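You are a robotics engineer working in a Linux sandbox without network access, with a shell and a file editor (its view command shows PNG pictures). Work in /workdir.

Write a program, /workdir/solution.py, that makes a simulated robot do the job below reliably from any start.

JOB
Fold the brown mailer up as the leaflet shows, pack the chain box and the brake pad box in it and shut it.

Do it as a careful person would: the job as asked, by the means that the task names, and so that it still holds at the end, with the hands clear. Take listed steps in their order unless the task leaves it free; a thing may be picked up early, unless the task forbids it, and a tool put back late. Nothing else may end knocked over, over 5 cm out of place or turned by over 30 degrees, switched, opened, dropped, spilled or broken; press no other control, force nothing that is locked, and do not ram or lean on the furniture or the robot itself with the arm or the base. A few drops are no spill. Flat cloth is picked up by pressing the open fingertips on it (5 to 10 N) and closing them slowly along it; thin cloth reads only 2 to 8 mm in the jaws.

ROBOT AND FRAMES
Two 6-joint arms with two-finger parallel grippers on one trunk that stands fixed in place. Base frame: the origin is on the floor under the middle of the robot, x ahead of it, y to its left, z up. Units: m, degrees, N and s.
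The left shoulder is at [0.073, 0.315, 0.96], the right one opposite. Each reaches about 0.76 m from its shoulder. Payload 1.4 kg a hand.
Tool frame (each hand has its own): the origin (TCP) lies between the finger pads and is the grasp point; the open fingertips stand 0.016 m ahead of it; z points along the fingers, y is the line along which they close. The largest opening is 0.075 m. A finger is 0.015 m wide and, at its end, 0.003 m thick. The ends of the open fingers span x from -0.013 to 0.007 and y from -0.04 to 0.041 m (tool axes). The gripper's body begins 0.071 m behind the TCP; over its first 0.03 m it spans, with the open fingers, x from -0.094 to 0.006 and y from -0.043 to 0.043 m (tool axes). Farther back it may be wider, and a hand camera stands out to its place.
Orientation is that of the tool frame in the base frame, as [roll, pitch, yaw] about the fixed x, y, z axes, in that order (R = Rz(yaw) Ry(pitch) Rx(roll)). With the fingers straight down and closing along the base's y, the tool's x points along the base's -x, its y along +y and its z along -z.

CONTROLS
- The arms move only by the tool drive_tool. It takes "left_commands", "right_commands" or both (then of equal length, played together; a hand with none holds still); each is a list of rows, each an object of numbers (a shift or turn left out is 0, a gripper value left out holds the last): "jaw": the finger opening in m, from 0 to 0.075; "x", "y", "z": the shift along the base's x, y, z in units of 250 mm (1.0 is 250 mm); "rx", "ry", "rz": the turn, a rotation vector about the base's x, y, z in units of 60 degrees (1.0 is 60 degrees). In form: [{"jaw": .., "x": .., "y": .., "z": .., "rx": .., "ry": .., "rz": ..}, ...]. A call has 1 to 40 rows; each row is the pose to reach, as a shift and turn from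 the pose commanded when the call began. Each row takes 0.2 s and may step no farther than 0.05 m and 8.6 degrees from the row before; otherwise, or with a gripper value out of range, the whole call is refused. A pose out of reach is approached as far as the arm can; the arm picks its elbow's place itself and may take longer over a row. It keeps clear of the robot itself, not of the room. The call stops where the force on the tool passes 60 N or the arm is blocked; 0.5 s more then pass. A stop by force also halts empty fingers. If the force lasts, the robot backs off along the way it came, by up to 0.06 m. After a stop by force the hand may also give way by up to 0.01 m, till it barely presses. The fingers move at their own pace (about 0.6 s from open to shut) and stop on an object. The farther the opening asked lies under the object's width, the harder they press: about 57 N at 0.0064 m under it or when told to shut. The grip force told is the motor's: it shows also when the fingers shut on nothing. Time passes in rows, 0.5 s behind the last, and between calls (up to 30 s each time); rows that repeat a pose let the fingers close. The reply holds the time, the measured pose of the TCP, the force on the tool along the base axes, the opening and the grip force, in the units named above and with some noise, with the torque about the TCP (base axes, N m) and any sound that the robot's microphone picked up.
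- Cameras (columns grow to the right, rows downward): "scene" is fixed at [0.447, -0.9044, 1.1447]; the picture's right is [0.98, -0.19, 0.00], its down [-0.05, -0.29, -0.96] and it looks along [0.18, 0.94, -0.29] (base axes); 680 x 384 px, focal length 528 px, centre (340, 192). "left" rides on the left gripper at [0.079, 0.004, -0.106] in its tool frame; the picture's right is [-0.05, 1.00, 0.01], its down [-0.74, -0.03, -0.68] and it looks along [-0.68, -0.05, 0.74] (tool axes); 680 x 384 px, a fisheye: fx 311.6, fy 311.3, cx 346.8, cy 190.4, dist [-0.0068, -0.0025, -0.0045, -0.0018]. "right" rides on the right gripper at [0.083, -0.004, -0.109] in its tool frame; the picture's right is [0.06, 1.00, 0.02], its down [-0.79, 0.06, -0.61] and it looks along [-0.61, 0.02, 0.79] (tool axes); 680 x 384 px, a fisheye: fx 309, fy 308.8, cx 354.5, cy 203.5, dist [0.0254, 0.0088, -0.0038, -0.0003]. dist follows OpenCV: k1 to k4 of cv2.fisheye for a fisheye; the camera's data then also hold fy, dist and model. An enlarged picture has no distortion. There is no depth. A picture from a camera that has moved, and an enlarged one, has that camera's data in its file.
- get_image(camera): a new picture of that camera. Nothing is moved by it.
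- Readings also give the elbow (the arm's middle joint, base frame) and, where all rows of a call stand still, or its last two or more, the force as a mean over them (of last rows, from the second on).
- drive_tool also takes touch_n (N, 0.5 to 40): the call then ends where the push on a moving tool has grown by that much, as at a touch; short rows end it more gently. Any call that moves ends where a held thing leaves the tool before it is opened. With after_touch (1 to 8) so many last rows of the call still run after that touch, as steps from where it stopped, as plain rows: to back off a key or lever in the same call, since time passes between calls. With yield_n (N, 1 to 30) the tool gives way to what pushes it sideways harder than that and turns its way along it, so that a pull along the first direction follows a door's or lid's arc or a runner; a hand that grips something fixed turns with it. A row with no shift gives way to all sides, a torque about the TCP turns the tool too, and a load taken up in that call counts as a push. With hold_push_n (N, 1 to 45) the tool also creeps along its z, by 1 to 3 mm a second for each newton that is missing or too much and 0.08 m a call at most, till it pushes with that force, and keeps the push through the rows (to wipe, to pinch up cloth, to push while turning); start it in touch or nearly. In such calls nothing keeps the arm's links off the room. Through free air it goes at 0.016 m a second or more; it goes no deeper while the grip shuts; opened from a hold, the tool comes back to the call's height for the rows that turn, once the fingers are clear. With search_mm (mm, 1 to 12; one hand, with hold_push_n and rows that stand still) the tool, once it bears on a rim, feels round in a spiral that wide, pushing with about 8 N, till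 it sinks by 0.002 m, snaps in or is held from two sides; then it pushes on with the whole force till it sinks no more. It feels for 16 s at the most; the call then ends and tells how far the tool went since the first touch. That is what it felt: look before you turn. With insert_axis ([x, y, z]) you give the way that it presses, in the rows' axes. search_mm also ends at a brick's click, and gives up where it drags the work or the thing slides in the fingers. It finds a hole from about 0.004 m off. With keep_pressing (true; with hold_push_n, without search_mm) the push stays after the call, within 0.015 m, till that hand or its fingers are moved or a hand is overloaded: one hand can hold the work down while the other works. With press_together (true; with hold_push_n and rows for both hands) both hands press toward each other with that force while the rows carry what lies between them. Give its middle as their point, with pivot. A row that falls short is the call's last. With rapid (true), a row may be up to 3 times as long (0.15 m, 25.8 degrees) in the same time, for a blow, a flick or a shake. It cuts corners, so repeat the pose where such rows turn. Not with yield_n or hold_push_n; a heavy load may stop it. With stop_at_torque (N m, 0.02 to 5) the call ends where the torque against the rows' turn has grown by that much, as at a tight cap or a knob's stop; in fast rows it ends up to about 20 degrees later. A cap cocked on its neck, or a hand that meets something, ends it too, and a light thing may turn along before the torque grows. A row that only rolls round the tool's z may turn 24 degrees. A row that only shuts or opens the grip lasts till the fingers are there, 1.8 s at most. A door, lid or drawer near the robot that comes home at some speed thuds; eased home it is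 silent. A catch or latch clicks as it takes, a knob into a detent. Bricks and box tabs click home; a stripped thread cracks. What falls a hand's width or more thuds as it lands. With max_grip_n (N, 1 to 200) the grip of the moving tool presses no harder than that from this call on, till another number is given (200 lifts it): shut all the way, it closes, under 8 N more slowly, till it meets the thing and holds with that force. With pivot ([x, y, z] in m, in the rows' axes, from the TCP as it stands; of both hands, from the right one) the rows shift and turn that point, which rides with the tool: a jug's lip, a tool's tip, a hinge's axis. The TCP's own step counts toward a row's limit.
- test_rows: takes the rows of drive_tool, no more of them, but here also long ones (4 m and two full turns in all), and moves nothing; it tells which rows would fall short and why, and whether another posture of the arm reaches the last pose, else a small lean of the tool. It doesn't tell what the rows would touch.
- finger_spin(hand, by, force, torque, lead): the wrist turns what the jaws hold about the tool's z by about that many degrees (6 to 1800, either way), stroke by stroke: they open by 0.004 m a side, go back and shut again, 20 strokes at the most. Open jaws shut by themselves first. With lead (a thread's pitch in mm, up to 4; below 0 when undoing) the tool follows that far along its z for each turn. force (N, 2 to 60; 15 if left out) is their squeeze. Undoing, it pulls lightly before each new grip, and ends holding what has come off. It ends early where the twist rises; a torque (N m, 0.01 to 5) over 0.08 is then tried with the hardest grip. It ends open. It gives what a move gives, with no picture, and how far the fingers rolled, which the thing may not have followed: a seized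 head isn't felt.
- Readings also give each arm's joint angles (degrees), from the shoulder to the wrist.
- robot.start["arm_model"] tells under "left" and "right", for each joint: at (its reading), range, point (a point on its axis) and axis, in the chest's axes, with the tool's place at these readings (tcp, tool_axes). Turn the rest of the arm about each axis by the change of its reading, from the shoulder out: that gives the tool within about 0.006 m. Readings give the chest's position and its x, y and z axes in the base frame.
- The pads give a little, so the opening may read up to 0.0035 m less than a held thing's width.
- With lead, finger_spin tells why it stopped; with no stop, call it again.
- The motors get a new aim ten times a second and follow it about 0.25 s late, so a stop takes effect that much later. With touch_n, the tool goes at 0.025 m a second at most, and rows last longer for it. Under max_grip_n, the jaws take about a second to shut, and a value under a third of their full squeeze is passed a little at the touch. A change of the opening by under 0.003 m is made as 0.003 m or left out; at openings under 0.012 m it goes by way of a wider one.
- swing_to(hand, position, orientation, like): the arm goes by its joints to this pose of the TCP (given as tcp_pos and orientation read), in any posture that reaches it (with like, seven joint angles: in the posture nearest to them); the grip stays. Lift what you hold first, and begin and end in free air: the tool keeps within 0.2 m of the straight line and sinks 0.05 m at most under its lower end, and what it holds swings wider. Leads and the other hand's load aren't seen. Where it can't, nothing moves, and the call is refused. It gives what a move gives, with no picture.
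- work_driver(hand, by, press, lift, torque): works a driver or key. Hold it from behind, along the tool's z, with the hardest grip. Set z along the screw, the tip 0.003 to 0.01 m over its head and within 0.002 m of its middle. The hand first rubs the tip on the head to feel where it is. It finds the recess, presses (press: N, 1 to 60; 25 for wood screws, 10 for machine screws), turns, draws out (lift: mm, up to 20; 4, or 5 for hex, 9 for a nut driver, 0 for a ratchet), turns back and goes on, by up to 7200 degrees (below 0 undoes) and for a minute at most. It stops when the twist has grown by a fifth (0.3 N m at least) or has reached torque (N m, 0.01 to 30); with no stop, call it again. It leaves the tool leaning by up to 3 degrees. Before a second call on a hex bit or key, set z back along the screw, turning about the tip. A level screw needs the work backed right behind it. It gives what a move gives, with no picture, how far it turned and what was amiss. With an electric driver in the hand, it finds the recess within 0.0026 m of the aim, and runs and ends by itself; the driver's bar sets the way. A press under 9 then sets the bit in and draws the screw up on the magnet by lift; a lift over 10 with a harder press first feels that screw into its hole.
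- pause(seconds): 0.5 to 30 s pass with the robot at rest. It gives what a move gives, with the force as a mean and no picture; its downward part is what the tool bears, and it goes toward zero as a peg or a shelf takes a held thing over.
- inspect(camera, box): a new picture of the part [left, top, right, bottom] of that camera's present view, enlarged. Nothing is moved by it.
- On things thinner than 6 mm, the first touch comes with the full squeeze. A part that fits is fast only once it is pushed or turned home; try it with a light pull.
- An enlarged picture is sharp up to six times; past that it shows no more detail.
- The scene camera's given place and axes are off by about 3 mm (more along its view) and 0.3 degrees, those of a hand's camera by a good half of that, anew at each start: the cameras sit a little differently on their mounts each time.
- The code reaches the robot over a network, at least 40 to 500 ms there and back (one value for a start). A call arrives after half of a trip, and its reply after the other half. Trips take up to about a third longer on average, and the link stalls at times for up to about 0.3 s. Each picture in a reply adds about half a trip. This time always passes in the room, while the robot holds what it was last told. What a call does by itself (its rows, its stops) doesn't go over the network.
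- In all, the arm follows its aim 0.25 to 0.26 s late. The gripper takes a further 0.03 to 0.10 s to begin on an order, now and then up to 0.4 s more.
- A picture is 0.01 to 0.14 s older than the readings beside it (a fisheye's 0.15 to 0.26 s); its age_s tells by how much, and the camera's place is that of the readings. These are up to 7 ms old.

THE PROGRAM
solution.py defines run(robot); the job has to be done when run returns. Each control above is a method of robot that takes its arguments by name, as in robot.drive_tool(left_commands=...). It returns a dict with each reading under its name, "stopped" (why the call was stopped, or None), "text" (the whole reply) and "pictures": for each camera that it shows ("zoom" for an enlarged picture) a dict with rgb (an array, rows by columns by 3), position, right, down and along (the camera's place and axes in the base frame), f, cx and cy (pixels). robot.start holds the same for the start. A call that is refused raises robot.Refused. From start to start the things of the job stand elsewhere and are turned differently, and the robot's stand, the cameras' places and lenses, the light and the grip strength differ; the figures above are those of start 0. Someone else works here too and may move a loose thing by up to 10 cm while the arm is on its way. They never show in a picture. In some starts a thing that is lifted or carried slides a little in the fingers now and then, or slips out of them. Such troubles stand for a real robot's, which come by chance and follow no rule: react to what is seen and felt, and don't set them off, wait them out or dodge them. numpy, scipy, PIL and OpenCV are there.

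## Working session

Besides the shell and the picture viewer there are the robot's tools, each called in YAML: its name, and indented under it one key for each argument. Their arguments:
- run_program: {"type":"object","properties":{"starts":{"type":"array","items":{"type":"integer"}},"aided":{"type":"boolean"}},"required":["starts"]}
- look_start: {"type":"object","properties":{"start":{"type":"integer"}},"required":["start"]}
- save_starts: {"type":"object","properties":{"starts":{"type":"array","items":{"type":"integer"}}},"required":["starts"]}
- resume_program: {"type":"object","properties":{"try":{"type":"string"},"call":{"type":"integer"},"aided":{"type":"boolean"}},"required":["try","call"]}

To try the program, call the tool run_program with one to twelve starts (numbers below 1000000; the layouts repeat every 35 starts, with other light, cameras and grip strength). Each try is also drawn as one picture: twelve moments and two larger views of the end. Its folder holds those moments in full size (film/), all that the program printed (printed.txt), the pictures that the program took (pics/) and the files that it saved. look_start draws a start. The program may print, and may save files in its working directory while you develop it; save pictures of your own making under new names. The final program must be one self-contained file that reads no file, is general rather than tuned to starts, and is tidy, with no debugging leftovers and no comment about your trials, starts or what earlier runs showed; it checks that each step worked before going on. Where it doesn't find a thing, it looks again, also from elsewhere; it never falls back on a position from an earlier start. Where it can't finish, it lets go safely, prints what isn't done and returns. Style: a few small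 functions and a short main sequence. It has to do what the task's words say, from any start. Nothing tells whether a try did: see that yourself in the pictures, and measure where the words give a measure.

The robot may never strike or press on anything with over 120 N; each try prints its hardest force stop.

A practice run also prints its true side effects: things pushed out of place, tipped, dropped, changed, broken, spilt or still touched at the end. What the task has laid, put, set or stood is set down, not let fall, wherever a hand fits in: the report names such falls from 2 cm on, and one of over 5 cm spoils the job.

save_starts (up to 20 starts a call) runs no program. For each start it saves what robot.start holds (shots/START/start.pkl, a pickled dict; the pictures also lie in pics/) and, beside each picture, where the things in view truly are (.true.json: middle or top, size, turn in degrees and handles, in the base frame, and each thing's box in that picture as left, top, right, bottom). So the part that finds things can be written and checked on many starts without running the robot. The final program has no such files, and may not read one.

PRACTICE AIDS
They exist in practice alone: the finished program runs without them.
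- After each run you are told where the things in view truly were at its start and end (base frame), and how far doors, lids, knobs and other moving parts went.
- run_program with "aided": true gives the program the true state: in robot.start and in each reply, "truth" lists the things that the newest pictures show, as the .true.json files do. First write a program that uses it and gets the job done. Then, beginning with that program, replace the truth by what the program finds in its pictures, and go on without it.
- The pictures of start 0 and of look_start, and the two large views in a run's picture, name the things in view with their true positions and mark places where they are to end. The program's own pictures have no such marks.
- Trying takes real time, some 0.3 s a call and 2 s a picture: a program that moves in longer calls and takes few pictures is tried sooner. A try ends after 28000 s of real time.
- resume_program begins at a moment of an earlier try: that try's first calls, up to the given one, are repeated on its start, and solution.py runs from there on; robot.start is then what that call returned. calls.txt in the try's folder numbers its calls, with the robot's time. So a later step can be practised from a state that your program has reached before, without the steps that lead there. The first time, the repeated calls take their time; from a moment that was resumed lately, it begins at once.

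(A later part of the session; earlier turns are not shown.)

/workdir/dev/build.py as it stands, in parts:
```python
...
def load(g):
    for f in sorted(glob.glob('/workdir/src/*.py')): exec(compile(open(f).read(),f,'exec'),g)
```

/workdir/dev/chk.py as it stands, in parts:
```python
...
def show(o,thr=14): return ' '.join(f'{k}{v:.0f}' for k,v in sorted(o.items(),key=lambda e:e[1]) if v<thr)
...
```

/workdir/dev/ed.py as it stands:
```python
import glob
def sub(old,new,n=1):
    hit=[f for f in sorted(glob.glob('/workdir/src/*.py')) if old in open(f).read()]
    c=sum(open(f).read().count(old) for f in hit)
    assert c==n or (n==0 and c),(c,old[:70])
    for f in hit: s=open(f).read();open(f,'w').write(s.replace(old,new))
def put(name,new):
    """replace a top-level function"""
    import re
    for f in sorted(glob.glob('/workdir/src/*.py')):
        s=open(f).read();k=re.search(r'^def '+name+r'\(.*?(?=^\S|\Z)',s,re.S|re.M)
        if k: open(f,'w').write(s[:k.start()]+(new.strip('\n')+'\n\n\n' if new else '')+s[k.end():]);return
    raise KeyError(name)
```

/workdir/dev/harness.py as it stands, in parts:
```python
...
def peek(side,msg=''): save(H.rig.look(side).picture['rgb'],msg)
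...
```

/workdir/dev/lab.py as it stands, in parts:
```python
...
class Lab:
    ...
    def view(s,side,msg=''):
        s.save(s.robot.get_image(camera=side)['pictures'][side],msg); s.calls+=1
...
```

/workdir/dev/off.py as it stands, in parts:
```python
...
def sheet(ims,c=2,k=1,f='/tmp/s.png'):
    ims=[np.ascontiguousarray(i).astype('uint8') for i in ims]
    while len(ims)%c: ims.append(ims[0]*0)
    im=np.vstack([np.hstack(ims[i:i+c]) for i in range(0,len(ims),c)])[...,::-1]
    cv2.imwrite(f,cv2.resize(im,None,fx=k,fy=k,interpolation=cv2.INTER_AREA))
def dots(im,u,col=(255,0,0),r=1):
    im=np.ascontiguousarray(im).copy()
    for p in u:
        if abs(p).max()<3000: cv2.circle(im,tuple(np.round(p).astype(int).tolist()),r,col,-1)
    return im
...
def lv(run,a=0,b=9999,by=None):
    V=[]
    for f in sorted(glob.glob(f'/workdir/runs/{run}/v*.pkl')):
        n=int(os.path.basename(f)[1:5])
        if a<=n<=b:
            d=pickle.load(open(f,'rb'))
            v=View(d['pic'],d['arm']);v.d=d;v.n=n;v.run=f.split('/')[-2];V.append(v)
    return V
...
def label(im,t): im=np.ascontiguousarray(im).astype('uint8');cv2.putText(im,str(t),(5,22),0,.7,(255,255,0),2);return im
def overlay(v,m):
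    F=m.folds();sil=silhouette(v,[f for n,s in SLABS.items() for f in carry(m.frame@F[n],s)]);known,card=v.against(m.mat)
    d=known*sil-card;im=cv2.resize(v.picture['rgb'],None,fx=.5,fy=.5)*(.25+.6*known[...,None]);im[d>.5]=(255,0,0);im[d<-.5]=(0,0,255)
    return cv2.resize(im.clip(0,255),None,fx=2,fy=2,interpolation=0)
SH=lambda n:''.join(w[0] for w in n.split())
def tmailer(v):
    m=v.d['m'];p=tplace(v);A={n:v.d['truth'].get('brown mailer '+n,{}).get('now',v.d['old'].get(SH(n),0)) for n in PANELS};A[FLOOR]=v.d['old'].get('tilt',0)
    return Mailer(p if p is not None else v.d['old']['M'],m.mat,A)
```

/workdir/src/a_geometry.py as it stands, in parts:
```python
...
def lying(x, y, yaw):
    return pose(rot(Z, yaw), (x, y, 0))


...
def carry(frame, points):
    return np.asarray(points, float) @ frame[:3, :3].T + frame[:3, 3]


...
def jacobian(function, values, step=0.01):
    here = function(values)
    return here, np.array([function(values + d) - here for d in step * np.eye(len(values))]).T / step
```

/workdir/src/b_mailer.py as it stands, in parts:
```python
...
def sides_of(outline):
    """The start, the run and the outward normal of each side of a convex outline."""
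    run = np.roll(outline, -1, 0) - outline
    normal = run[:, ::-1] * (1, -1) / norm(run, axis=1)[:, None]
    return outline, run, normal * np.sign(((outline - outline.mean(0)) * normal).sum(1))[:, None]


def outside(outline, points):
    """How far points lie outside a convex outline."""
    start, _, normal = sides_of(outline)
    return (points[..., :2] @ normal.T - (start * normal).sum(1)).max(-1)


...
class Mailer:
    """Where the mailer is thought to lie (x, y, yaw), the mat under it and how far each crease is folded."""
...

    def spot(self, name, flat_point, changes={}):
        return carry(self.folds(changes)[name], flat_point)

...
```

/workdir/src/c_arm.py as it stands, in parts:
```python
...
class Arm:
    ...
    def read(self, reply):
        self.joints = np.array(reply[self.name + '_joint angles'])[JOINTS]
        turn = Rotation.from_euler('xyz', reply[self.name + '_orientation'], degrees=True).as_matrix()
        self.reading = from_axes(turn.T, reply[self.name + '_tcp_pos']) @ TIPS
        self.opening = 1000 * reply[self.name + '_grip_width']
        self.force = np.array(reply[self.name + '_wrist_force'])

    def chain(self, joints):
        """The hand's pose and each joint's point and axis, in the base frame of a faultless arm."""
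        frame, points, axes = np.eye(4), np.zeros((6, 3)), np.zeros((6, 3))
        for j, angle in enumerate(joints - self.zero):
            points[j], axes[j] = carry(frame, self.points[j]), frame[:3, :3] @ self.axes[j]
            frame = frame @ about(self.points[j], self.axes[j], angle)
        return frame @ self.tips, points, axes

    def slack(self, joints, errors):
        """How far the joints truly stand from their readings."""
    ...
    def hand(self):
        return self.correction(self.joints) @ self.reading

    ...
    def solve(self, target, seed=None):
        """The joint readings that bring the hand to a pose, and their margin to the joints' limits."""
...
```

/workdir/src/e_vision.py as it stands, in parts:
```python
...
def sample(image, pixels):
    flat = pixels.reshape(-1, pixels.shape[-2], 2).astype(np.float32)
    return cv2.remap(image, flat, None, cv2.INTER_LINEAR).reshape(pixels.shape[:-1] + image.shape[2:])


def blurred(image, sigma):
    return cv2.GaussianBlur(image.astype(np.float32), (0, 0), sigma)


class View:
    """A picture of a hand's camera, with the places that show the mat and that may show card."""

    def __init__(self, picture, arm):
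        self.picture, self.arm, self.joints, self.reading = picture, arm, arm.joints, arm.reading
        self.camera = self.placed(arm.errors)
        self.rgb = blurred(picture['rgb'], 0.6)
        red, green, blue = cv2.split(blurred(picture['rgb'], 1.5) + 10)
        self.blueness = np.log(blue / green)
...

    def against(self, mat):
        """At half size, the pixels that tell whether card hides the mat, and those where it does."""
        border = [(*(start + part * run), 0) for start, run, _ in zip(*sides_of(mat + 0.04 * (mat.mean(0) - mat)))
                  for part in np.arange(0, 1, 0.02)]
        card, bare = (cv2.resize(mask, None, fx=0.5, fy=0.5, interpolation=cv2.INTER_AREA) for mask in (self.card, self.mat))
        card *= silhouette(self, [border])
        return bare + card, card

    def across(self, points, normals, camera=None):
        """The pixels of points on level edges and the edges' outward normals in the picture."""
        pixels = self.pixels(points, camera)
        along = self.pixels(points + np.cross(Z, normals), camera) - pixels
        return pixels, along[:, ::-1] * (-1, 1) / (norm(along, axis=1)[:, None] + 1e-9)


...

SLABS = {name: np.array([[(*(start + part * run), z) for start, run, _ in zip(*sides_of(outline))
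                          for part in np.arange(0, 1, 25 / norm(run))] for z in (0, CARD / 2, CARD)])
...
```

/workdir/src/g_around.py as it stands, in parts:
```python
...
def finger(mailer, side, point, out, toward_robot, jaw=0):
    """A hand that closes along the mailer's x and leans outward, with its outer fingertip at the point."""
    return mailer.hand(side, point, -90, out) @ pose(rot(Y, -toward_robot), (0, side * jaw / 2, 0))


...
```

View /tmp/s.png

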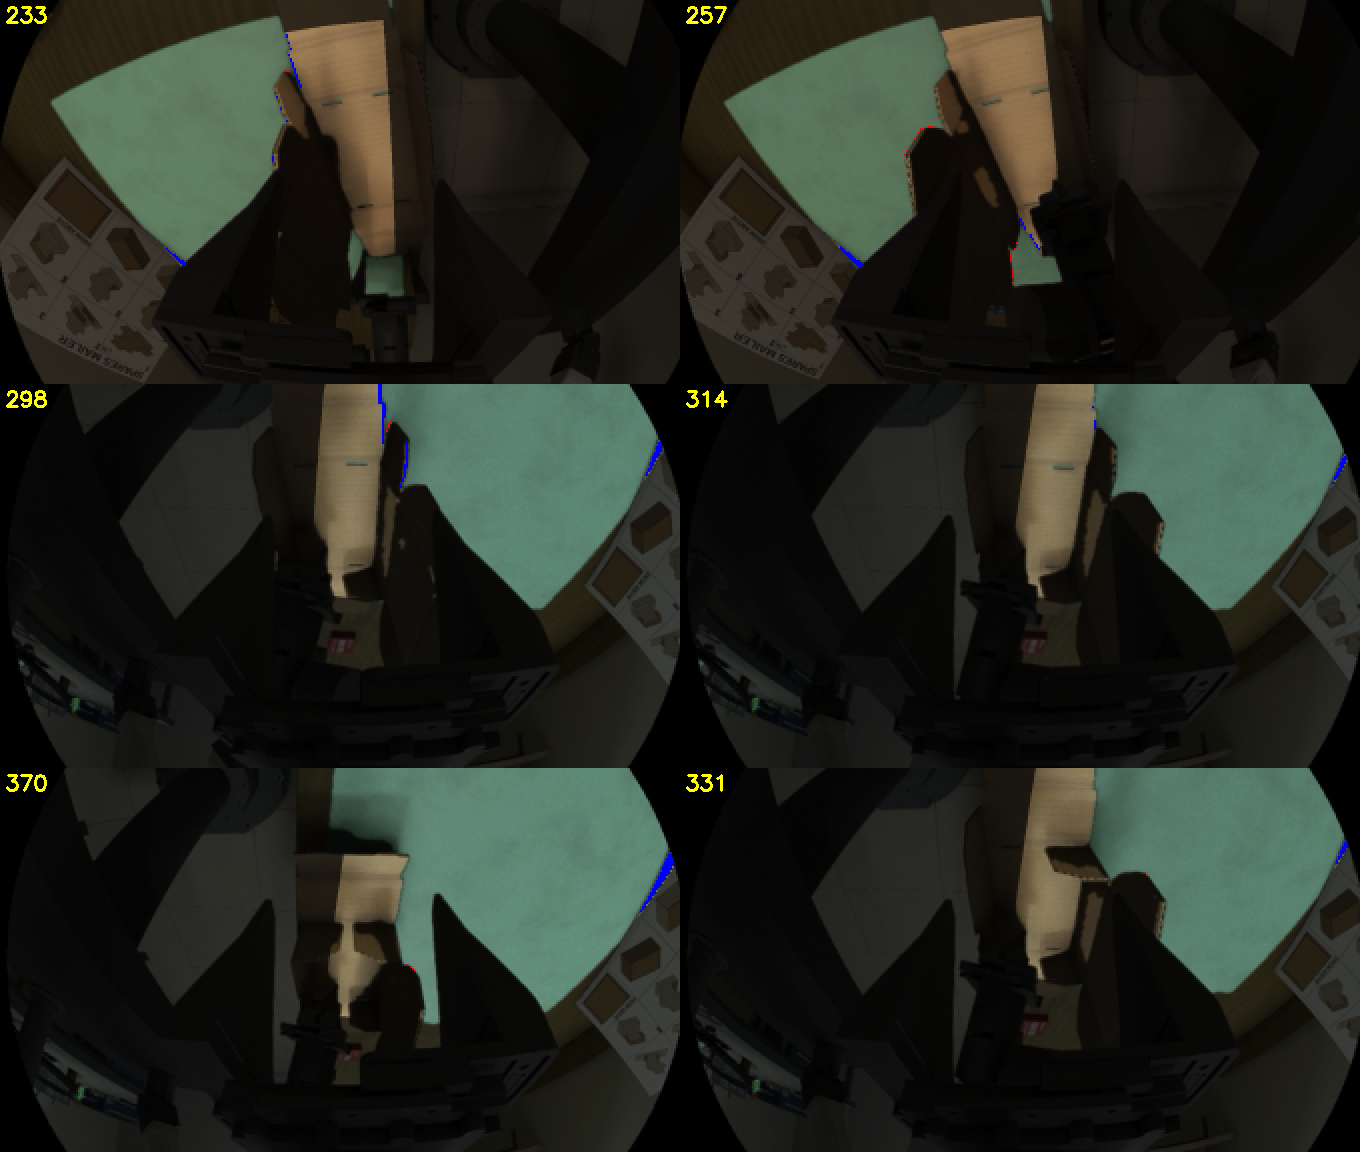

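```bash
cd /workdir/dev; cp -r ../src ../old/src_070; python - <<'E'
import re
f='/workdir/src/e_vision.py';s=open(f).read()
i=s.index('SLABS = {')
s=s[:i]+'''def seam(outline):
    """Pairs of points along an outline, in the middle of the card, and a third one inside it."""
    return np.array([[(*(start + part * run + step), CARD / 2) for step in (0, run / norm(run), -3 * normal)]
                     for start, run, normal in zip(*sides_of(outline)) for part in np.arange(4, norm(run), 8) / norm(run)])


SEAMS = {name: seam(outline) for name, (*_, outline) in PANELS.items()}


def in_sight(mailer, eye, points):
    """Which points, in the mailer's frame, are not hidden by any of its panels."""
    clear = np.ones(len(points), bool)
    for name, fold in list(mailer.folds().items())[1:]:
        near, far = carry(inv(mailer.frame @ fold), eye), carry(inv(fold), points)
        crossing = far + (near - far) * (far[:, 2] / (far[:, 2] - near[2]))[:, None]
        clear &= (far[:, 2] * np.sign(near[2]) > -CARD) | (outside(PANELS[name][3], crossing) > 0)
    return clear


def agreement(view, guess, points, blur):
    """How well edges in the picture bear out trial sets of seam points, which lie near those of a guess."""
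    seams = guess.seams()
    here, ahead, inside = view.pixels(carry(guess.frame, seams)).transpose(1, 0, 2)
    turn = 2 * np.arctan2(*(ahead - here).T[::-1])
    seen = in_sight(guess, view.camera[:3, 3], seams[:, 0])
    pixels = view.pixels(points[:, seen])
    along = (sample(view.edges[blur], pixels) * np.c_[np.cos(turn), np.sin(turn)][seen]).sum(-1)
    return (along - sample(view.mat, pixels + (inside - here)[seen])).sum(-1)


def fit_mailer(mailer, views, doubts, astray=(8, 8, 4)):
    """Fit the place and the doubtful creases to the pictures, by ever narrower random trials.

    Returns the fitted mailer and how well the pictures bear it out.
    """
    def trial(values):
        return Mailer(values[:3], mailer.mat, {**mailer.angles, **dict(zip(doubts, values[3:]))})

    random = np.random.default_rng(0)
    values = usual = np.r_[mailer.place, [mailer.angles[name] for name in doubts]]
    spread = np.r_[astray, list(doubts.values())]
    scatter = np.diag(spread ** 2.0)
    for blur in (4, 4, 4, 4, 2, 2, 2, 2, 1, 1, 1, 1):
        points, slope = jacobian(lambda v: carry(lying(*v[:3]), trial(v).seams()[:, 0]).ravel(), values)
        moves = random.multivariate_normal(0 * values, scatter, 300)
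        points = np.float32(points + moves @ slope.T).reshape(len(moves), -1, 3)
        scores = sum(agreement(view, trial(values), points, blur) for view in views)
        scores = scores - (((values + moves - usual) / spread) ** 2).sum(1)
        best = moves[np.argsort(scores)[-30:]]
        values, scatter = values + best.mean(0), 0.15 * scatter + 0.85 * best.T @ best / len(best)
    return trial(values), scores.max() / len(views)


'''
i=s.index('    def against(self');j=s.index('    def across(self')
s=s[:i]+'''    @cached_property
    def edges(self):
        """For three blurs, the strength and the doubled direction of the edges, those of the own fingers left out."""
        shades = np.log(blurred(self.picture['rgb'], 1) + 15)
        down, right = np.gradient(shades, axis=(0, 1))
        edges = np.dstack([(down ** 2 - right ** 2).sum(2), -2 * (down * right).sum(2)])
        edges /= blurred((down ** 2 + right ** 2).sum(2), 3)[..., None] + 0.002
        for side in (LEFT, RIGHT):
            cv2.fillConvexPoly(edges, cv2.convexHull(np.int32(self.pixels(FINGER * (1, side, 1), self.arm.mount))), 0)
        return {blur: blurred(edges, blur) for blur in (1, 2, 4)}

'''+s[j:]
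s=s.replace('''class View:''','''FINGER = np.array([(8, 34, 3), (8, 44, 3), (-8, 34, 3), (-50, 34, -50), (12, 50, -28), (14, 62, -55)])


class View:''')
open(f,'w').write(s)
from ed import *
sub("import re\n","import re\nfrom functools import cached_property\n")
sub("""    def spot(self, name""","""    def seams(self):
        folds = self.folds()
        return np.vstack([carry(folds[name], points) for name, points in SEAMS.items()])

    def spot(self, name""")
s=open('off.py').read()
i=s.index('def overlay');j=s.index('SH=lambda')
s=s[:i]+'''def overlay(v,*ms):
    im=np.ascontiguousarray(255*(v.picture['rgb']/255)**.7).astype('uint8')
    for m,c in zip(ms,[(255,0,0),(0,0,255)]):
        P=m.seams()[:,0];im=dots(im,v.pixels(carry(m.frame,P[in_sight(m,v.camera[:3,3],P)])),c)
    return im
'''+s[j:]
open('off.py','w').write(s)
E
cat > fit.py <<'E'
from off import *
np.set_printoptions(precision=1)
def one(v):
    m=v.d['m'];ex=v.d['ask'][1];T=tmailer(v)
    doubts = {**{name: 4 for name, angle in m.angles.items() if angle % 90}, **dict.fromkeys(ex, 15)}
    fits=[fit_mailer(Mailer(m.place,m.mat,{**m.angles,**a}),[v],doubts) for a in ([ex,{}] if ex else [{}])]
    f,sc=max(fits,key=lambda f:f[1])
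    return f,T,[round(x[1]) for x in fits],doubts
if __name__=='__main__':
  E=[];thr=float(os.environ.get('THR',0))
  for r in sys.argv[1:]:
    for v in lv(r,100):
        if not v.d['ask'] or v.n-v.d['ask'][0]>8: continue
        t=time.time();f,T,sc,d=one(v);e=f.place-T.place;E.append(e);ea={n:f.angles[n]-T.angles[n] for n in d}
        if max(abs(e).max(),max([0]+[abs(x)/2.5 for x in ea.values()]))>thr: print(v.run[-3:],v.n,e,sc,*[f'{SH(n)}{x:+.0f}' for n,x in ea.items() if abs(x)>2.5])
  print(len(E),np.mean(E,0),np.std(E,0),round(time.time()-t,1))
E
python fit.py 070_start0 070_start31
```

```text
rt0 127 [0.8 0.8 0.2] [295]
rt0 138 [-0.2  2.6  0.3] [265, 265]
rt0 146 [1.7 0.5 0.1] [245]
rt0 160 [0.7 0.2 0.3] [293, 290]
rt0 171 [-3.8  3.4  0.2] [322, 320]
rt0 195 [ 1.4  3.2 -0.1] [323, 254] fw+10
rt0 203 [ 1.7  2.5 -0. ] [294]
rt0 233 [1.4 0.2 0. ] [382, 325] fw+16
rt0 241 [-0.5  2.7  0.4] [334]
rt0 257 [ 0.5 -0.2 -0.4] [310, 350]
rt0 274 [ 0.7  0.7 -0.4] [362, 332] rbe+4
rt0 290 [ 0.7 -1.  -0.4] [408, 403] rbe+3
rt0 298 [ 1.5  1.4 -0.4] [364]
rt0 314 [-1.7  0.9 -1. ] [311, 361]
rt0 331 [-0.4  1.1  0.1] [367, 337]
rt0 347 [ 0.2  1.5 -0.1] [406, 389]
rt0 370 [ 0.1 -1.   0.2] [308, 274] rbe+3 liw+4
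t31 119 [1.3 0.1 0.1] [299]
t31 130 [ 2.1 -0.5 -0.3] [250, 249]
t31 138 [ 2.9  1.1 -1. ] [286]
t31 152 [ 0.7  0.3 -0.3] [268, 266]
t31 163 [-2.  -0.2 -0.4] [327, 325]
t31 187 [1.4 1.7 0.2] [357, 225] fw+16
t31 195 [0.6 1.1 0.2] [281]
t31 225 [ 1.  -1.7 -0.5] [537, 527] bw+11 rw-18
t31 233 [ 1.8 -2.  -0.4] [404]
t31 249 [ 1.8 -1.9 -0.3] [319, 292] rbe+3
t31 265 [ 0.6 -1.1  0.2] [374, 344] rbe+3 rfe+5
t31 273 [ 0.3  1.  -0.5] [348]
t31 289 [ 0.9  2.1 -0.4] [332, 296]
t31 305 [ 0.3  2.  -0.5] [394, 366]
t31 328 [ 0.4 -0.2 -0.5] [332, 312] liw+9
32 [ 0.6  0.7 -0.2] [1.3 1.4 0.4] 0.5
```

```bash
cd /workdir/dev; python - <<'E'
from fit import *
ims=[]
for r,n in (('070_start0',233),('070_start31',187),('070_start31',225)):
    v=lv(r,n,n)[0];f,T,*_=one(v);ims+=[label(overlay(v,T,f),n),np.dstack([norm(v.edges[1],axis=2)*180]*3).clip(0,255)]
sheet(ims)
E
```

```text
(no output)
```

View /tmp/s.png

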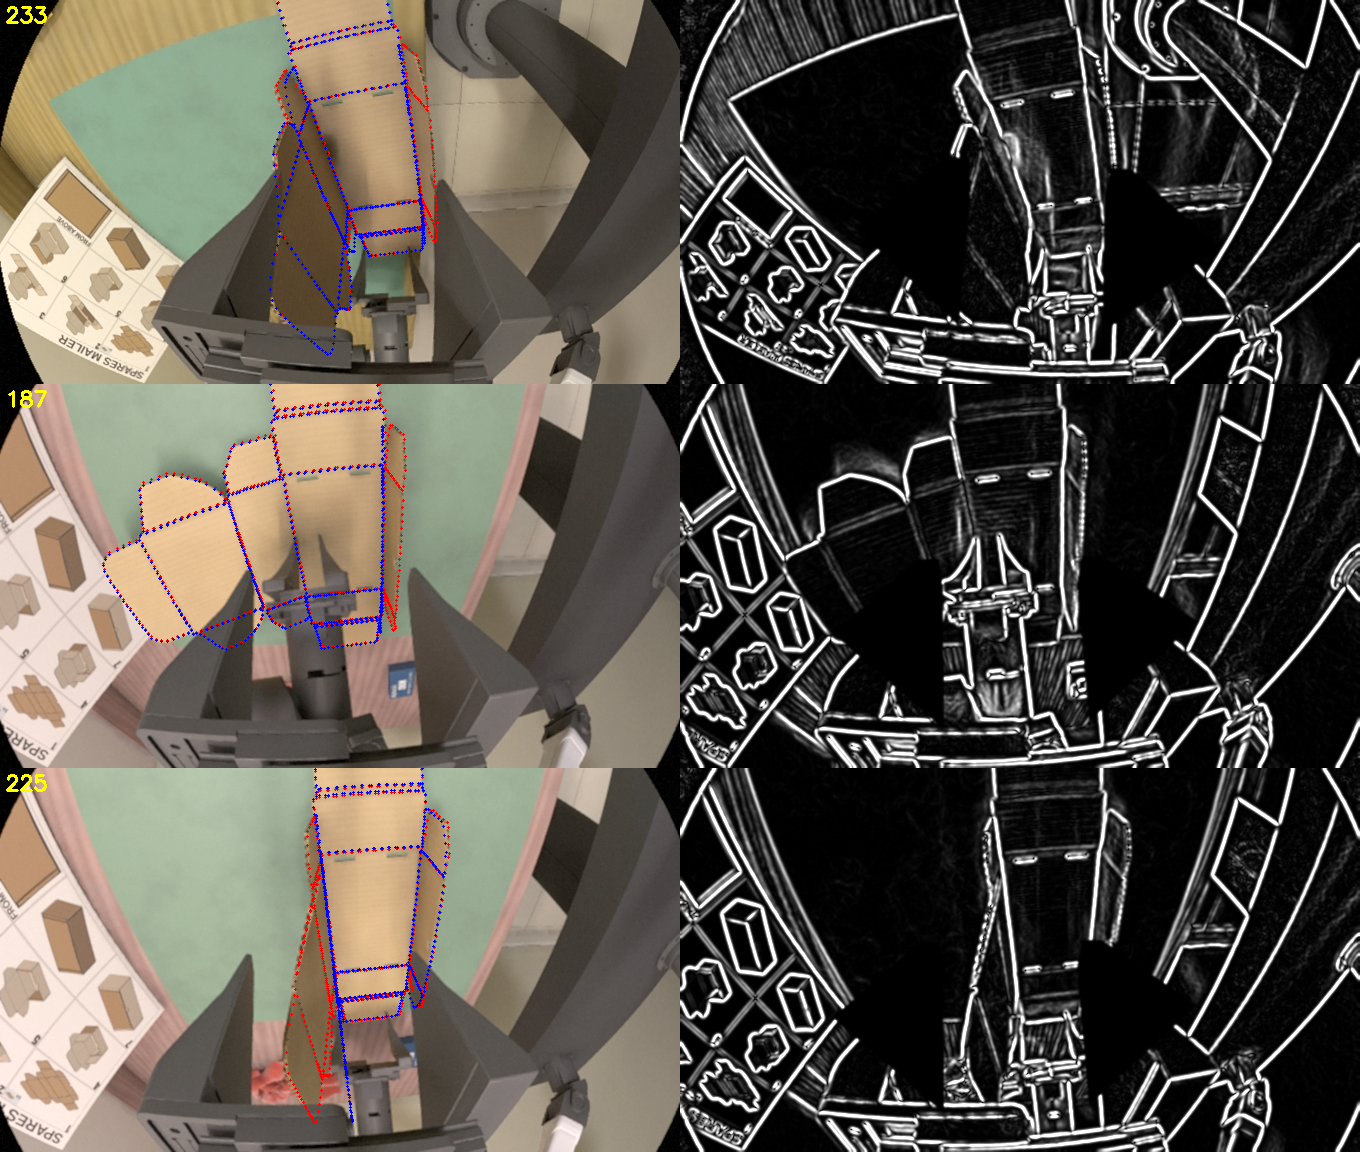

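```bash
cd /workdir/dev; python - <<'E'
from ed import *
sub("""    return (along - sample(view.mat, pixels + (inside - here)[seen])).sum(-1)
""","""    cells = np.zeros((len(points), 120 * 70), np.float32)  # so that no edge counts twice
    np.put_along_axis(cells, np.int32(pixels / 6).clip(0, (119, 69)) @ (1, 120), along, 1)
    return cells.sum(1) - sample(view.mat, pixels + (inside - here)[seen]).sum(1) / 2
""")
sub("np.arange(4, norm(run), 8) / norm(run)])","np.arange(2, norm(run), 5) / norm(run)])")
E
THR=1.5 python fit.py 070_start0 070_start31
```

```text
rt0 138 [-0.2  3.2  0.2] [220, 220]
rt0 171 [-3.6  3.7  0.2] [246, 242]
rt0 195 [1.1 3.9 0. ] [230, 203]
rt0 203 [1.3 1.9 0.1] [235]
rt0 241 [-0.6  3.2  0.2] [214]
rt0 257 [ 0.7  1.8 -0.6] [195, 214] rbe-3
rt0 274 [ 0.5  3.7 -0.7] [232, 205]
rt0 298 [ 1.6  1.3 -0.7] [211]
rt0 370 [ 0.1 -2.3  0.6] [196, 170] liw+3
t31 119 [ 2.1 -0.  -0.1] [245]
t31 130 [ 3.   0.2 -0.6] [218, 216]
t31 138 [ 2.2  1.3 -0.9] [235]
t31 163 [-2.4 -0.1 -0.3] [272, 270]
t31 187 [ 0.9  1.7 -0. ] [230, 168]
t31 195 [-0.   1.6  0.3] [226]
t31 225 [ 1.1 -1.1 -0.2] [194, 188] rw-9
t31 233 [ 1.4 -2.3 -0.3] [234]
t31 249 [ 1.6 -1.1 -0.3] [202, 173] rbe+3
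t31 265 [ 0.3 -0.9  0. ] [234, 200] rbe+3 rfe+5
t31 289 [ 0.8  2.2 -0.6] [231, 173]
t31 305 [ 0.2  1.9 -0.6] [282, 247]
t31 328 [ 0.3 -0.6 -0.6] [207, 188] liw+8
32 [ 0.5  0.9 -0.2] [1.3 1.6 0.4] 0.8
```

```bash
cd /workdir/dev; python - <<'E'
from ed import *
sub("""    return cells.sum(1) - sample(view.mat, pixels + (inside - here)[seen]).sum(1) / 2
""","""    return np.array([cells.sum(1) - sample(view.mat, pixels + (inside - here)[seen]).sum(1) / 2, (cells != 0).sum(1)])
""")
sub('''"""How well edges in the picture bear out trial sets of seam points, which lie near those of a guess."""''','''"""For trial sets of seam points near those of a guess: the length that edges bear out, and the length in view."""''')
sub("scores = sum(agreement(","scores, lengths = sum(agreement(")
sub("return trial(values), scores.max() / len(views)","return trial(values), scores.mean() / (1 + lengths.mean())")
sub("and how well the pictures bear it out.","and the share of its seams that the pictures bear out.")
E
sed -i 's/round(x\[1\])/round(100*x[1])/' fit.py; THR=0 python fit.py 070_start0 070_start31 | sed -E 's/\[[^]]*\] //' | tr '\n' ';'
python - <<'E'
from fit import *
for r,n in (('070_start0',298),('070_start31',289),('070_start31',138)):
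    v=lv(r,n,n)[0];T=tmailer(v);o=[]
    for mv in ((15,0,0),(0,20,0),(25,10,5),(0,50,0),(50,0,0),(-40,40,10),(0,0,15),(70,70,0)):
        m=Mailer(T.place+mv,T.mat,T.angles)
        a=fit_mailer(m,[v],{});b=fit_mailer(m,[v],{},(35,35,12))
        o.append(f'{norm(a[0].place-T.place):.0f}:{a[1]:.2f}/{norm(b[0].place-T.place):.0f}:{b[1]:.2f}')
    print(o)
E
```

```text
rt0 127 [62];rt0 138 [65, 65];rt0 146 [53];rt0 160 [64, 63];rt0 171 [65, 64];rt0 195 [62, 54];rt0 203 [64];rt0 233 [52, 48] rw-3;rt0 241 [56];rt0 257 [51, 56] rbe-3;rt0 274 [60, 53];rt0 290 [80, 76] rbe+3 rfe+3;rt0 298 [62];rt0 314 [62, 71];rt0 331 [78, 66];rt0 347 [93, 83];rt0 370 [61, 51] liw+3;t31 119 [62];t31 130 [62, 61];t31 138 [59];t31 152 [61, 60];t31 163 [68, 66];t31 187 [58, 42];t31 195 [59];t31 225 [52, 53] rw-5;t31 233 [64];t31 249 [52, 44] rbe+3;t31 265 [70, 59] rbe+3 rfe+5;t31 273 [64];t31 289 [61, 47];t31 305 [83, 73];t31 328 [67, 59] liw+8;32 [1.3 1.6 0.4] 0.9;['2:0.68/2:0.69', '2:0.67/2:0.69', '2:0.65/2:0.68', '35:0.26/2:0.68', '2:0.57/2:0.68', '65:0.13/77:0.19', '2:0.65/2:0.69', '76:-0.30/2:0.66']
['1:0.60/1:0.61', '1:0.59/1:0.61', '1:0.58/1:0.61', '1:0.50/1:0.60', '2:0.42/1:0.60', '2:0.40/1:0.60', '1:0.57/1:0.60', '79:-0.20/2:0.58']
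['3:0.58/3:0.59', '3:0.57/3:0.59', '3:0.56/3:0.59', '3:0.49/3:0.58', '3:0.49/3:0.58', '3:0.43/3:0.57', '3:0.54/3:0.58', '91:-0.08/160:-0.03']
```

```bash
cd /workdir; grep -E 'be=|fe=' runs/070_start0/trace.txt | head -20 | cut -c1-170; dev/tr 174 232 070_start0 | grep -v '| $' | cut -c1-140
```

```text
#187 raise_front/labour/trace R[43 -16 38] e[-2 3 4] p[1 2 0] w0 | fw=136 rfe=-2 lfe=-2
#188 raise_front/labour/trace R[44 -15 35] e[-1 2 5] p[2 2 -1] w0 | fw=139 rfe=-7 lfe=-7
#189 raise_front/labour/trace R[44 -14 34] e[-1 2 4] p[2 2 -2] w0 | fw=140 rfe=-11 lfe=-11
#191 raise_front/ease/trace R[45 -78 46] e[0 0 3] w0 | fw=84 rfe=-1 lfe=-1
#222 raise_back/labour/trace R[50 47 109] e[0 1 2] p[0 -2 0] w0 | rw=20 lbe=-2 bw=108
#225 raise_back/labour/trace R[27 2 57] e[-3 0 8] p[1 -1 -1] w0 | l=7 bw=138 rbe=-3
#226 raise_back/labour/trace R[27 -1 52] e[-3 2 9] p[1 -1 -2] w0 | l=12 bw=140 rbe=-6 lbe=-7
#227 raise_back/labour/trace R[28 -3 49] e[-2 0 6] p[2 -2 -5] w0 | rw=16 fw=82 bw=142 rbe=-10 lbe=-10
#228 logged/raise_back/wait R[30 -5 45] e[0 -2 2] p[2 -2 -5] w0 | l=8 rw=12 fw=77 bw=147 rbe=-25 lbe=-25
#229 raise_back/ease/trace R[176 127 79] e[1 1 0] w0 | lbe=-12 rbe=-12 rw=16
#244 fold_ear/labour/trace R[133 79 8] e[7 7 -3] w0 | rbe=-20 bw=83
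#245 fold_ear/labour/trace R[136 62 11] e[7 7 -2] p[-1 -1 1] w0 | rbe=-0
#262 fold_ear/labour/trace R[132 58 14] e[2 3 1] w0 | rbe=11
#263 fold_ear/labour/trace R[126 38 16] e[0 0 -2] w0 | rbe=36 bw=86
#264 fold_ear/labour/trace R[114 24 21] e[0 0 0] p[-1 0 0] w0 | rbe=57 bw=82
#265 fold_ear/labour/trace R[99 15 19] e[0 -1 0] p[-1 -1 0] w0 | rbe=79
#266 fold_ear/labour/trace R[81 14 17] e[-1 -2 0] p[-1 0 0] w0 | rbe=102
#267 fold_ear/labour/trace R[68 19 13] e[-1 -2 -2] p[-1 0 0] w0 | rbe=123
#268 fold_ear/labour/trace R[60 28 14] e[-1 0 2] p[-1 0 0] w0 | rbe=141 bw=79
#270 fold_ear/ease/trace R[171 38 18] e[0 1 0] w0 | rbe=84
#176 L[12 39 8] e[2 1 5] w26 R[47 -97 2] e[2 0 -1] w0 | M[426 -5 -88] bw=21 fw=5 tilt=9
#177 L[4 32 -9] e[-6 -6 -12] p[0 0 -28] w26 R[48 -103 -4] e[3 -6 -6] w0 | fw=14 tilt=0
#179 R[47 -101 5] e[2 -3 -5] p[-1 1 1] w0 | fw=20
#180 R[46 -96 20] e[1 -1 0] p[-1 2 2] w0 | fw=33
#181 R[44 -84 37] e[-1 4 4] p[-1 3 3] w0 | fw=51
#182 R[42 -74 46] e[-3 3 3] p[-1 2 2] w0 | fw=63
#183 R[41 -63 51] e[-4 0 3] p[-1 2 2] w0 | fw=75
#184 R[42 -49 52] e[-3 2 4] p[-1 2 2] w0 | fw=92
#185 R[42 -36 50] e[-3 2 4] p[0 2 2] w0 | fw=108
#186 R[43 -26 46] e[-2 2 5] p[1 2 1] w0 | fw=121
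#187 R[43 -16 38] e[-2 3 4] p[1 2 0] w0 | fw=136 rfe=-2 lfe=-2
#188 R[44 -15 35] e[-1 2 5] p[2 2 -1] w0 | fw=139 rfe=-7 lfe=-7
#189 R[44 -14 34] e[-1 2 4] p[2 2 -2] w0 | fw=140 rfe=-11 lfe=-11
#191 R[45 -78 46] e[0 0 3] w0 | fw=84 rfe=-1 lfe=-1
#197 L[-185 -15 130] e[0 0 0] w26 | M[429 -5 -88] tilt=21
#199 L[-51 -13 4] e[-1 -1 1] w0 | M[425 -5 -88] tilt=0
#206 L[-60 -19 -7] e[-10 -7 -10] p[0 0 -28] w0 R[64 161 18] e[4 2 -1] w0 | M[430 -2 -84] rw=29 bw=24
#207 R[61 153 31] e[1 -1 -6] p[-1 0 0] w0 | bw=34
#208 R[59 144 57] e[-1 0 0] p[-1 0 2] w0 | M[432 0 -82] rw=42 bw=41
#209 R[61 131 76] e[1 4 -3] p[-1 0 2] w0 | rw=40 bw=54
#210 L[-61 -18 -7] e[-11 -6 -10] p[0 0 -28] w0 R[60 104 97] e[0 2 2] p[-2 -1 3] w0 | rw=29 l=4 bw=73
#211 R[59 75 109] e[-1 0 4] p[-2 -2 3] w0 | rw=20 bw=90
#212 R[61 154 39] e[1 0 2] w0 | rw=22 l=1 bw=42
#218 R[61 145 55] e[1 1 -2] w0 | M[433 2 -82] low=2 tilt=3
#219 R[59 127 79] e[-1 1 0] w0 | liw=2 lwt=2 bw=48 tilt=7
#220 R[60 105 96] e[0 3 0] w0 | rw=24 bw=64
#221 R[61 79 106] e[1 4 1] p[0 -1 1] w0 | M[430 2 -82] bw=83 tilt=9
#222 R[50 47 109] e[0 1 2] p[0 -2 0] w0 | rw=20 lbe=-2 bw=108
#223 R[39 13 101] e[-1 -5 0] p[0 -2 0] w0 | M[429 0 -83] liw=0 lwt=-0 l=4 low=0 bw=120 tilt=0
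#224 R[28 0 76] e[-2 -5 4] p[0 -2 0] w0 | bw=132
#225 R[27 2 57] e[-3 0 8] p[1 -1 -1] w0 | l=7 bw=138 rbe=-3
#226 R[27 -1 52] e[-3 2 9] p[1 -1 -2] w0 | l=12 bw=140 rbe=-6 lbe=-7
#227 R[28 -3 49] e[-2 0 6] p[2 -2 -5] w0 | rw=16 fw=82 bw=142 rbe=-10 lbe=-10
#228 R[30 -5 45] e[0 -2 2] p[2 -2 -5] w0 | l=8 rw=12 fw=77 bw=147 rbe=-25 lbe=-25
#229 R[176 127 79] e[1 1 0] w0 | lbe=-12 rbe=-12 rw=16
#231 R[141 -1 200] e[-1 0 -1] w74 | l=2 bw=87
```

```bash
cd /workdir; dev/tr 196 222 070_start31 | grep -v '| $' | cut -c1-140;  dev/tr 306 347 070_start31 | grep -v '| $' | cut -c1-140
```

```text
#198 L[-59 -20 -7] e[-9 -8 -10] p[0 0 -28] w0 R[63 159 17] e[3 1 -2] w0 | M[426 -4 -88] rw=26 bw=24
#199 R[60 152 31] e[0 -2 -6] p[-1 0 1] w0 | rw=28 bw=33
#200 R[60 146 56] e[0 2 -1] p[-1 0 2] w0 | M[428 -2 -87] rw=41 bw=40
#201 R[61 131 78] e[1 5 -1] p[-1 0 2] w0 | rw=40 l=2 bw=54
#202 L[-60 -20 -7] e[-10 -8 -10] p[0 0 -28] w0 R[61 108 96] e[1 5 1] p[-1 -1 3] w0 | rw=31 bw=70 l=4
#203 R[57 73 110] e[-3 -2 5] p[-2 -2 3] w0 | rw=19 bw=91
#204 R[61 154 38] e[1 0 1] w0 | l=1 bw=40
#210 R[61 144 54] e[1 0 -3] w0 | M[429 0 -86] low=2 tilt=3
#211 R[60 129 79] e[0 3 0] p[0 0 1] w0 | liw=2 lwt=2 bw=48 tilt=7
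#212 R[60 105 95] e[0 3 0] p[0 0 1] w0 | rw=24 bw=64
#213 R[61 79 107] e[1 4 2] p[0 -1 1] w0 | M[425 0 -87] bw=80 tilt=9
#214 L[-205 -9 -5] e[-5 -9 -8] p[0 0 -28] w75 R[51 48 109] e[1 2 3] p[0 -2 1] w0 | M[414 0 -90] liw=4 rw=19 lwt=5 lbe=-2 bw=98 tilt=12
#215 R[39 14 101] e[-1 -3 0] p[0 -3 0] w0 | lbe=-4 bw=123 tilt=10
#216 R[26 -2 77] e[-4 -7 4] p[0 -2 0] w0 | M[411 -3 -90] liw=0 l=3 lwt=-0 bw=125 low=-0 lbe=-1 tilt=0
#217 R[27 -1 53] e[-3 -3 4] p[0 -1 -1] w0 | bw=135
#218 R[27 -1 49] e[-3 1 6] p[1 -1 -1] w0 | rbe=-2
#219 R[30 -4 44] e[0 -1 1] p[2 -2 -3] w0 | M[404 -4 -92] bw=137 l=2 lbe=-3
#220 L[-205 -10 -5] e[-5 -10 -8] p[0 0 -28] w75 | rbe=-5 lbe=-5
#221 R[174 126 79] e[-1 0 0] w0 | M[401 -4 -93] lbe=-1 rbe=-1
#308 L[-76 -59 45] e[-1 -1 0] w0 | fw=86
#313 L[-63 63 128] e[-1 0 2] w2 | l=5 bw=84
#314 L[-63 57 129] e[-1 3 2] w2 | l=4 bw=87
#315 L[-63 54 127] e[-1 0 0] w60 | l=1 bw=81
#321 L[-196 -2 5] e[8 -2 2] p[10 0 -3] w40 R[59 -25 -7] e[10 -13 -10] p[0 0 -28] w0 | M[399 -8 -94]
#322 L[-186 -2 35] e[11 -2 1] p[10 0 -3] w40 R[63 -27 -7] e[14 -15 -10] p[0 0 -28] w0 | M[397 -13 -94] liw=12 lwt=12
#323 L[-149 -2 76] e[11 -2 10] p[5 0 0] w40 R[64 -27 -7] e[15 -15 -10] p[0 0 -28] w0 | liw=64 lwt=15
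#324 L[-231 0 37] e[-1 1 0] w40 | liw=30 lwt=8
#332 L[-181 -11 28] e[-1 -1 -1] w0 | liw=38 lwt=11 low=4
#333 L[-166 -10 49] e[-4 0 -3] w0 | liw=44 lwt=14 low=19
#334 L[-138 -9 71] e[-1 1 2] p[1 0 1] w14 | liw=48 low=45
#335 L[-108 -10 82] e[3 0 8] p[1 0 1] w24 | liw=35 lwt=12 low=71
#336 L[-88 -10 69] e[0 0 2] p[1 0 -1] w35 | liw=42 low=89 lfe=89 lbe=89 bw=79
#337 L[-84 -10 65] e[0 0 1] p[1 0 -2] w35 | lwt=20 liw=55 low=90
#338 L[-79 -10 62] e[2 1 2] p[1 0 -2] w35 | lwt=25 liw=67 lfe=92 lbe=91
#339 L[-77 -9 58] e[2 1 1] p[1 0 -3] w35 | liw=82
#340 L[-76 -10 51] e[2 1 0] p[1 0 -3] w35 | liw=100 lfe=90
#341 L[-81 -11 44] e[1 0 0] p[1 0 -4] w29 | liw=116
#342 L[-84 -11 35] e[1 0 0] p[0 0 -4] w23 | liw=127 lwt=27
#343 L[-87 -11 27] e[1 -1 -1] p[0 0 -5] w17 | liw=121 lwt=46
#344 L[-89 -10 27] e[-1 0 -1] w10 | liw=123 lwt=54
#345 L[-91 -7 31] e[8 5 3] w30 R[53 -26 -7] e[13 -17 -10] p[0 0 -28] w0 | lwt=46
#345 >> the left forearm leant on something, up to 17 N
#346 L[-92 -10 49] e[3 2 -3] w30 | lwt=42 liw=119
#346 >> the left forearm leant on something, up to 17 N
#347 L[-104 -11 51] e[-9 1 -2] p[-10 0 0] w30 | lwt=48 liw=123
#347 >> the left forearm leant on something, up to 13 N
```

View /workdir/runs/070_start31/film.png

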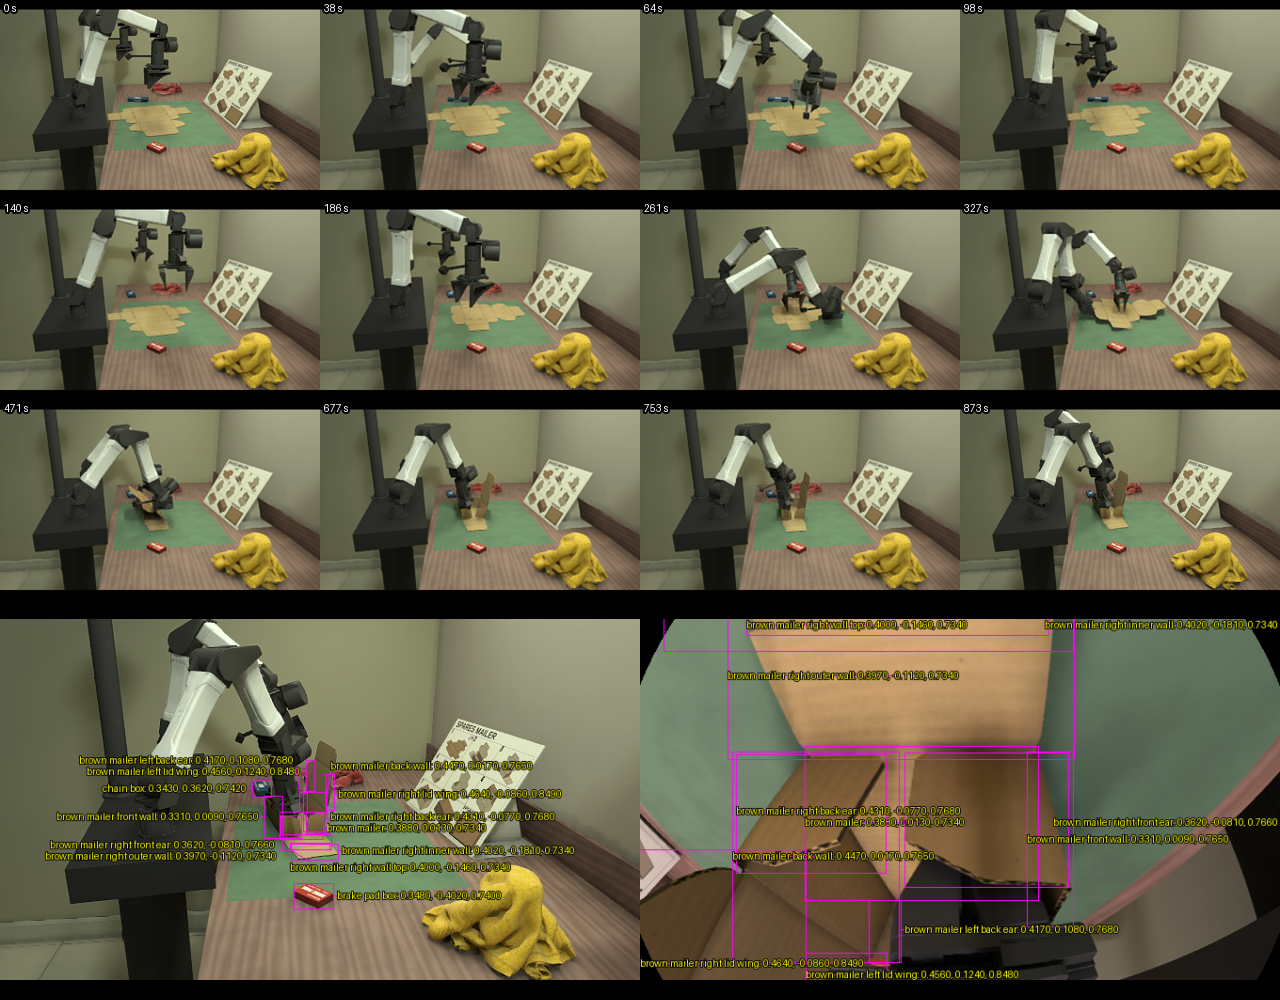

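```bash
cd /workdir/dev; grep -n -A8 "def hold_down\|def hold" ../old/src_067/*.py | cut -d- -f3- | head -40; cat >> chk.py <<'E'
def balls(side,T,q):
    a=ARMS[side];h,p,ax=a.chain(q+a.slack(q,a.errors));p=carry(T@inv(h),p);c=carry(T,(-45.5,0,-182.3));u=(p[4]-c)/norm(p[4]-c)
    B=[(p[3],45)]+[(p[3]+t*(p[2]-p[3]),38) for t in(.15,.3,.5)]+[(c+k*u,34) for k in(40,60,80)]+[(carry(T,(-45.5,0,-k)),32) for k in(130,160,190,205)]+[(carry(T,(x,y,-97)),20) for x in(-80,-45,-10) for y in(-28,28)]+[(carry(T,(88,0,-132)),24)]
    return np.array([b[0] for b in B]),np.array([b[1] for b in B])
def armgap(s,T,q,T2,q2):
    A,ra=balls(s,T,q);B,rb=balls(-s,T2,q2);D=norm(A[:,None]-B,axis=2)-ra[:,None]-rb;return D.min(),np.unravel_index(D.argmin(),D.shape)
def stream(f):
    with open(f,'rb') as g:
        while g.peek(1): yield pickle.load(g)
E
python - <<'E'
from chk import *
for r,a,b in(('070_start0',381,392),('070_start31',339,349)):
    for k,d,m,h in stream(f'/workdir/runs/{r}/ck.pkl'):
        if a<=h['n']<=b:
            ARMS.update(d['arms']);L,R=ARMS[-1],ARMS[1];g,i=armgap(-1,L.hand,L.joints,R.hand,R.joints);g2,i2=armgap(-1,L.goal,L.aim,R.goal,R.aim)
            print(h['n'],round(g),*i,'|',round(g2),end=' ;  ')
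    print()
E
```

```text
../old/src_067/g_walls.py:29:def hold_down(rig, mailer, side, x, y, jaw):
    """Press the card on the mat with both fingertips."""
    spot = mailer.hand(side, (x, y, CARD + 0.5), 0, 35)
    rig.reach({side: spot}, jaw)
    rig.press({side: -28 * Z})


def drag(rig, mailer, place):
    """Slide the blank toward a place with a fingertip of each hand on its floor."""

../old/src_067/h_sides.py:72:def hold_wall(rig, mailer, side):
    """Pinch a finished side wall and press it on the mat."""
    approach(rig, mailer, side, finger(mailer, side, (89.5, -22, 48), 0, 38), 40, 90)
    rig.grip(side, 0, max_grip_n=25)
    rig.press({side: -15 * Z})


def free_wall(rig, mailer, side):
    rig.press({side: 0 * Z})
381 42 11 6 | 40 ;  382 6 6 6 | -7 ;  383 2 6 6 | -11 ;  384 -3 6 6 | -14 ;  385 -4 6 6 | -15 ;  386 -5 6 6 | -15 ;  387 -10 6 6 | -35 ;  388 -4 6 6 | -20 ;  389 -3 6 6 | -20 ;  390 -15 6 6 | -40 ;  391 -13 6 6 | -40 ;  392 -13 6 6 | -46 ;  
339 26 13 6 | 28 ;  340 3 11 6 | -11 ;  341 -1 5 6 | -13 ;  342 -4 5 6 | -17 ;  343 -8 6 6 | -19 ;  344 -7 6 6 | -19 ;  345 -15 5 6 | -37 ;  346 -6 5 6 | -21 ;  347 -6 5 6 | -21 ;  348 -17 5 6 | -43 ;  349 -18 5 6 | -43 ;  
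```

```bash
cd /workdir/dev; cat > /tmp/a.py <<'E'
from chk import *
import itertools
A={**dict.fromkeys(PANELS,0),FRONT:87,BACK:88,WING[1]:18,**{e[s]:87 for e in(FRONT_EAR,BACK_EAR) for s in(1,-1)}}
Ms=[Mailer(p,None,A) for p in((425,0,-86),(410,0,-94))]
def work(m,s,sl=25): 
    W=[finger(m,s,(96,-10,28),0,sl,16),finger(m,s,(84,-12,26),-8,sl,-30),finger(m,s,(80,-12,50),-8,sl,-30),finger(m,s,(78,-12,15),-8,sl,-30)]
    return [(T,ARMS[s].solve(T)[0]) for T in W]
WK=[work(m,-1) for m in Ms]
R=[]
for g in itertools.product((55,65,75),(-15,0,15),(0,-30),(25,32,40),(-40,-25,-10)):
    x,y,cam,lean,tw=g;o={}
    for m,wk in zip(Ms,WK):
        T=m.hand(1,(x,y,3),cam,lean,tw);q,mg=ARMS[1].solve(T)
        c=clear(m,1,T,{},0,(FLOOR,OUTER[1]),step=5);c['arms']=min(armgap(1,T,q,*w)[0] for w in wk)
        for k,v in c.items(): o[k]=min(v,o.get(k,99))
    R.append((min(o.values()),g,o))
R.sort(key=lambda r:-r[0])
for v,g,o in R[:10]: print(g,round(v),show(o,15))
E
time python - < /tmp/a.py
```

```text
(55, 0, -30, 32, -40) -3 rfe:fing-3 fw:body0 tf:j57 arms10
(55, 15, 0, 32, -40) -4 rfe:fing-4 rfe:body-3 arms2 tf:j514
(55, 0, 0, 32, -40) -5 rfe:fing-5 fw:body-4 arms3
(55, 0, 0, 25, -25) -6 arms-6 tf:j5-4 rfe:fing-2 fw:body1
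(55, -15, 0, 32, -40) -6 rfe:fing-6 fw:body-2 arms7
(55, 15, -30, 32, -40) -6 tf:j5-6 l:body-4 rbe:fing-2 arms11
(55, -15, 0, 25, -25) -7 arms-7 rfe:fing-3 fw:body3 tf:j59
(65, 15, -30, 32, -40) -7 tf:j5-7 rbe:fing-6 l:body-2
(55, 15, -30, 40, -40) -7 rfe:fing-7 rfe:body-2 tf:j512
(75, 15, 0, 32, -25) -7 rbe:fing-7 tf:j5-4 rw:body7
real	0m2.512s
user	0m2.669s
sys	0m0.048s
```

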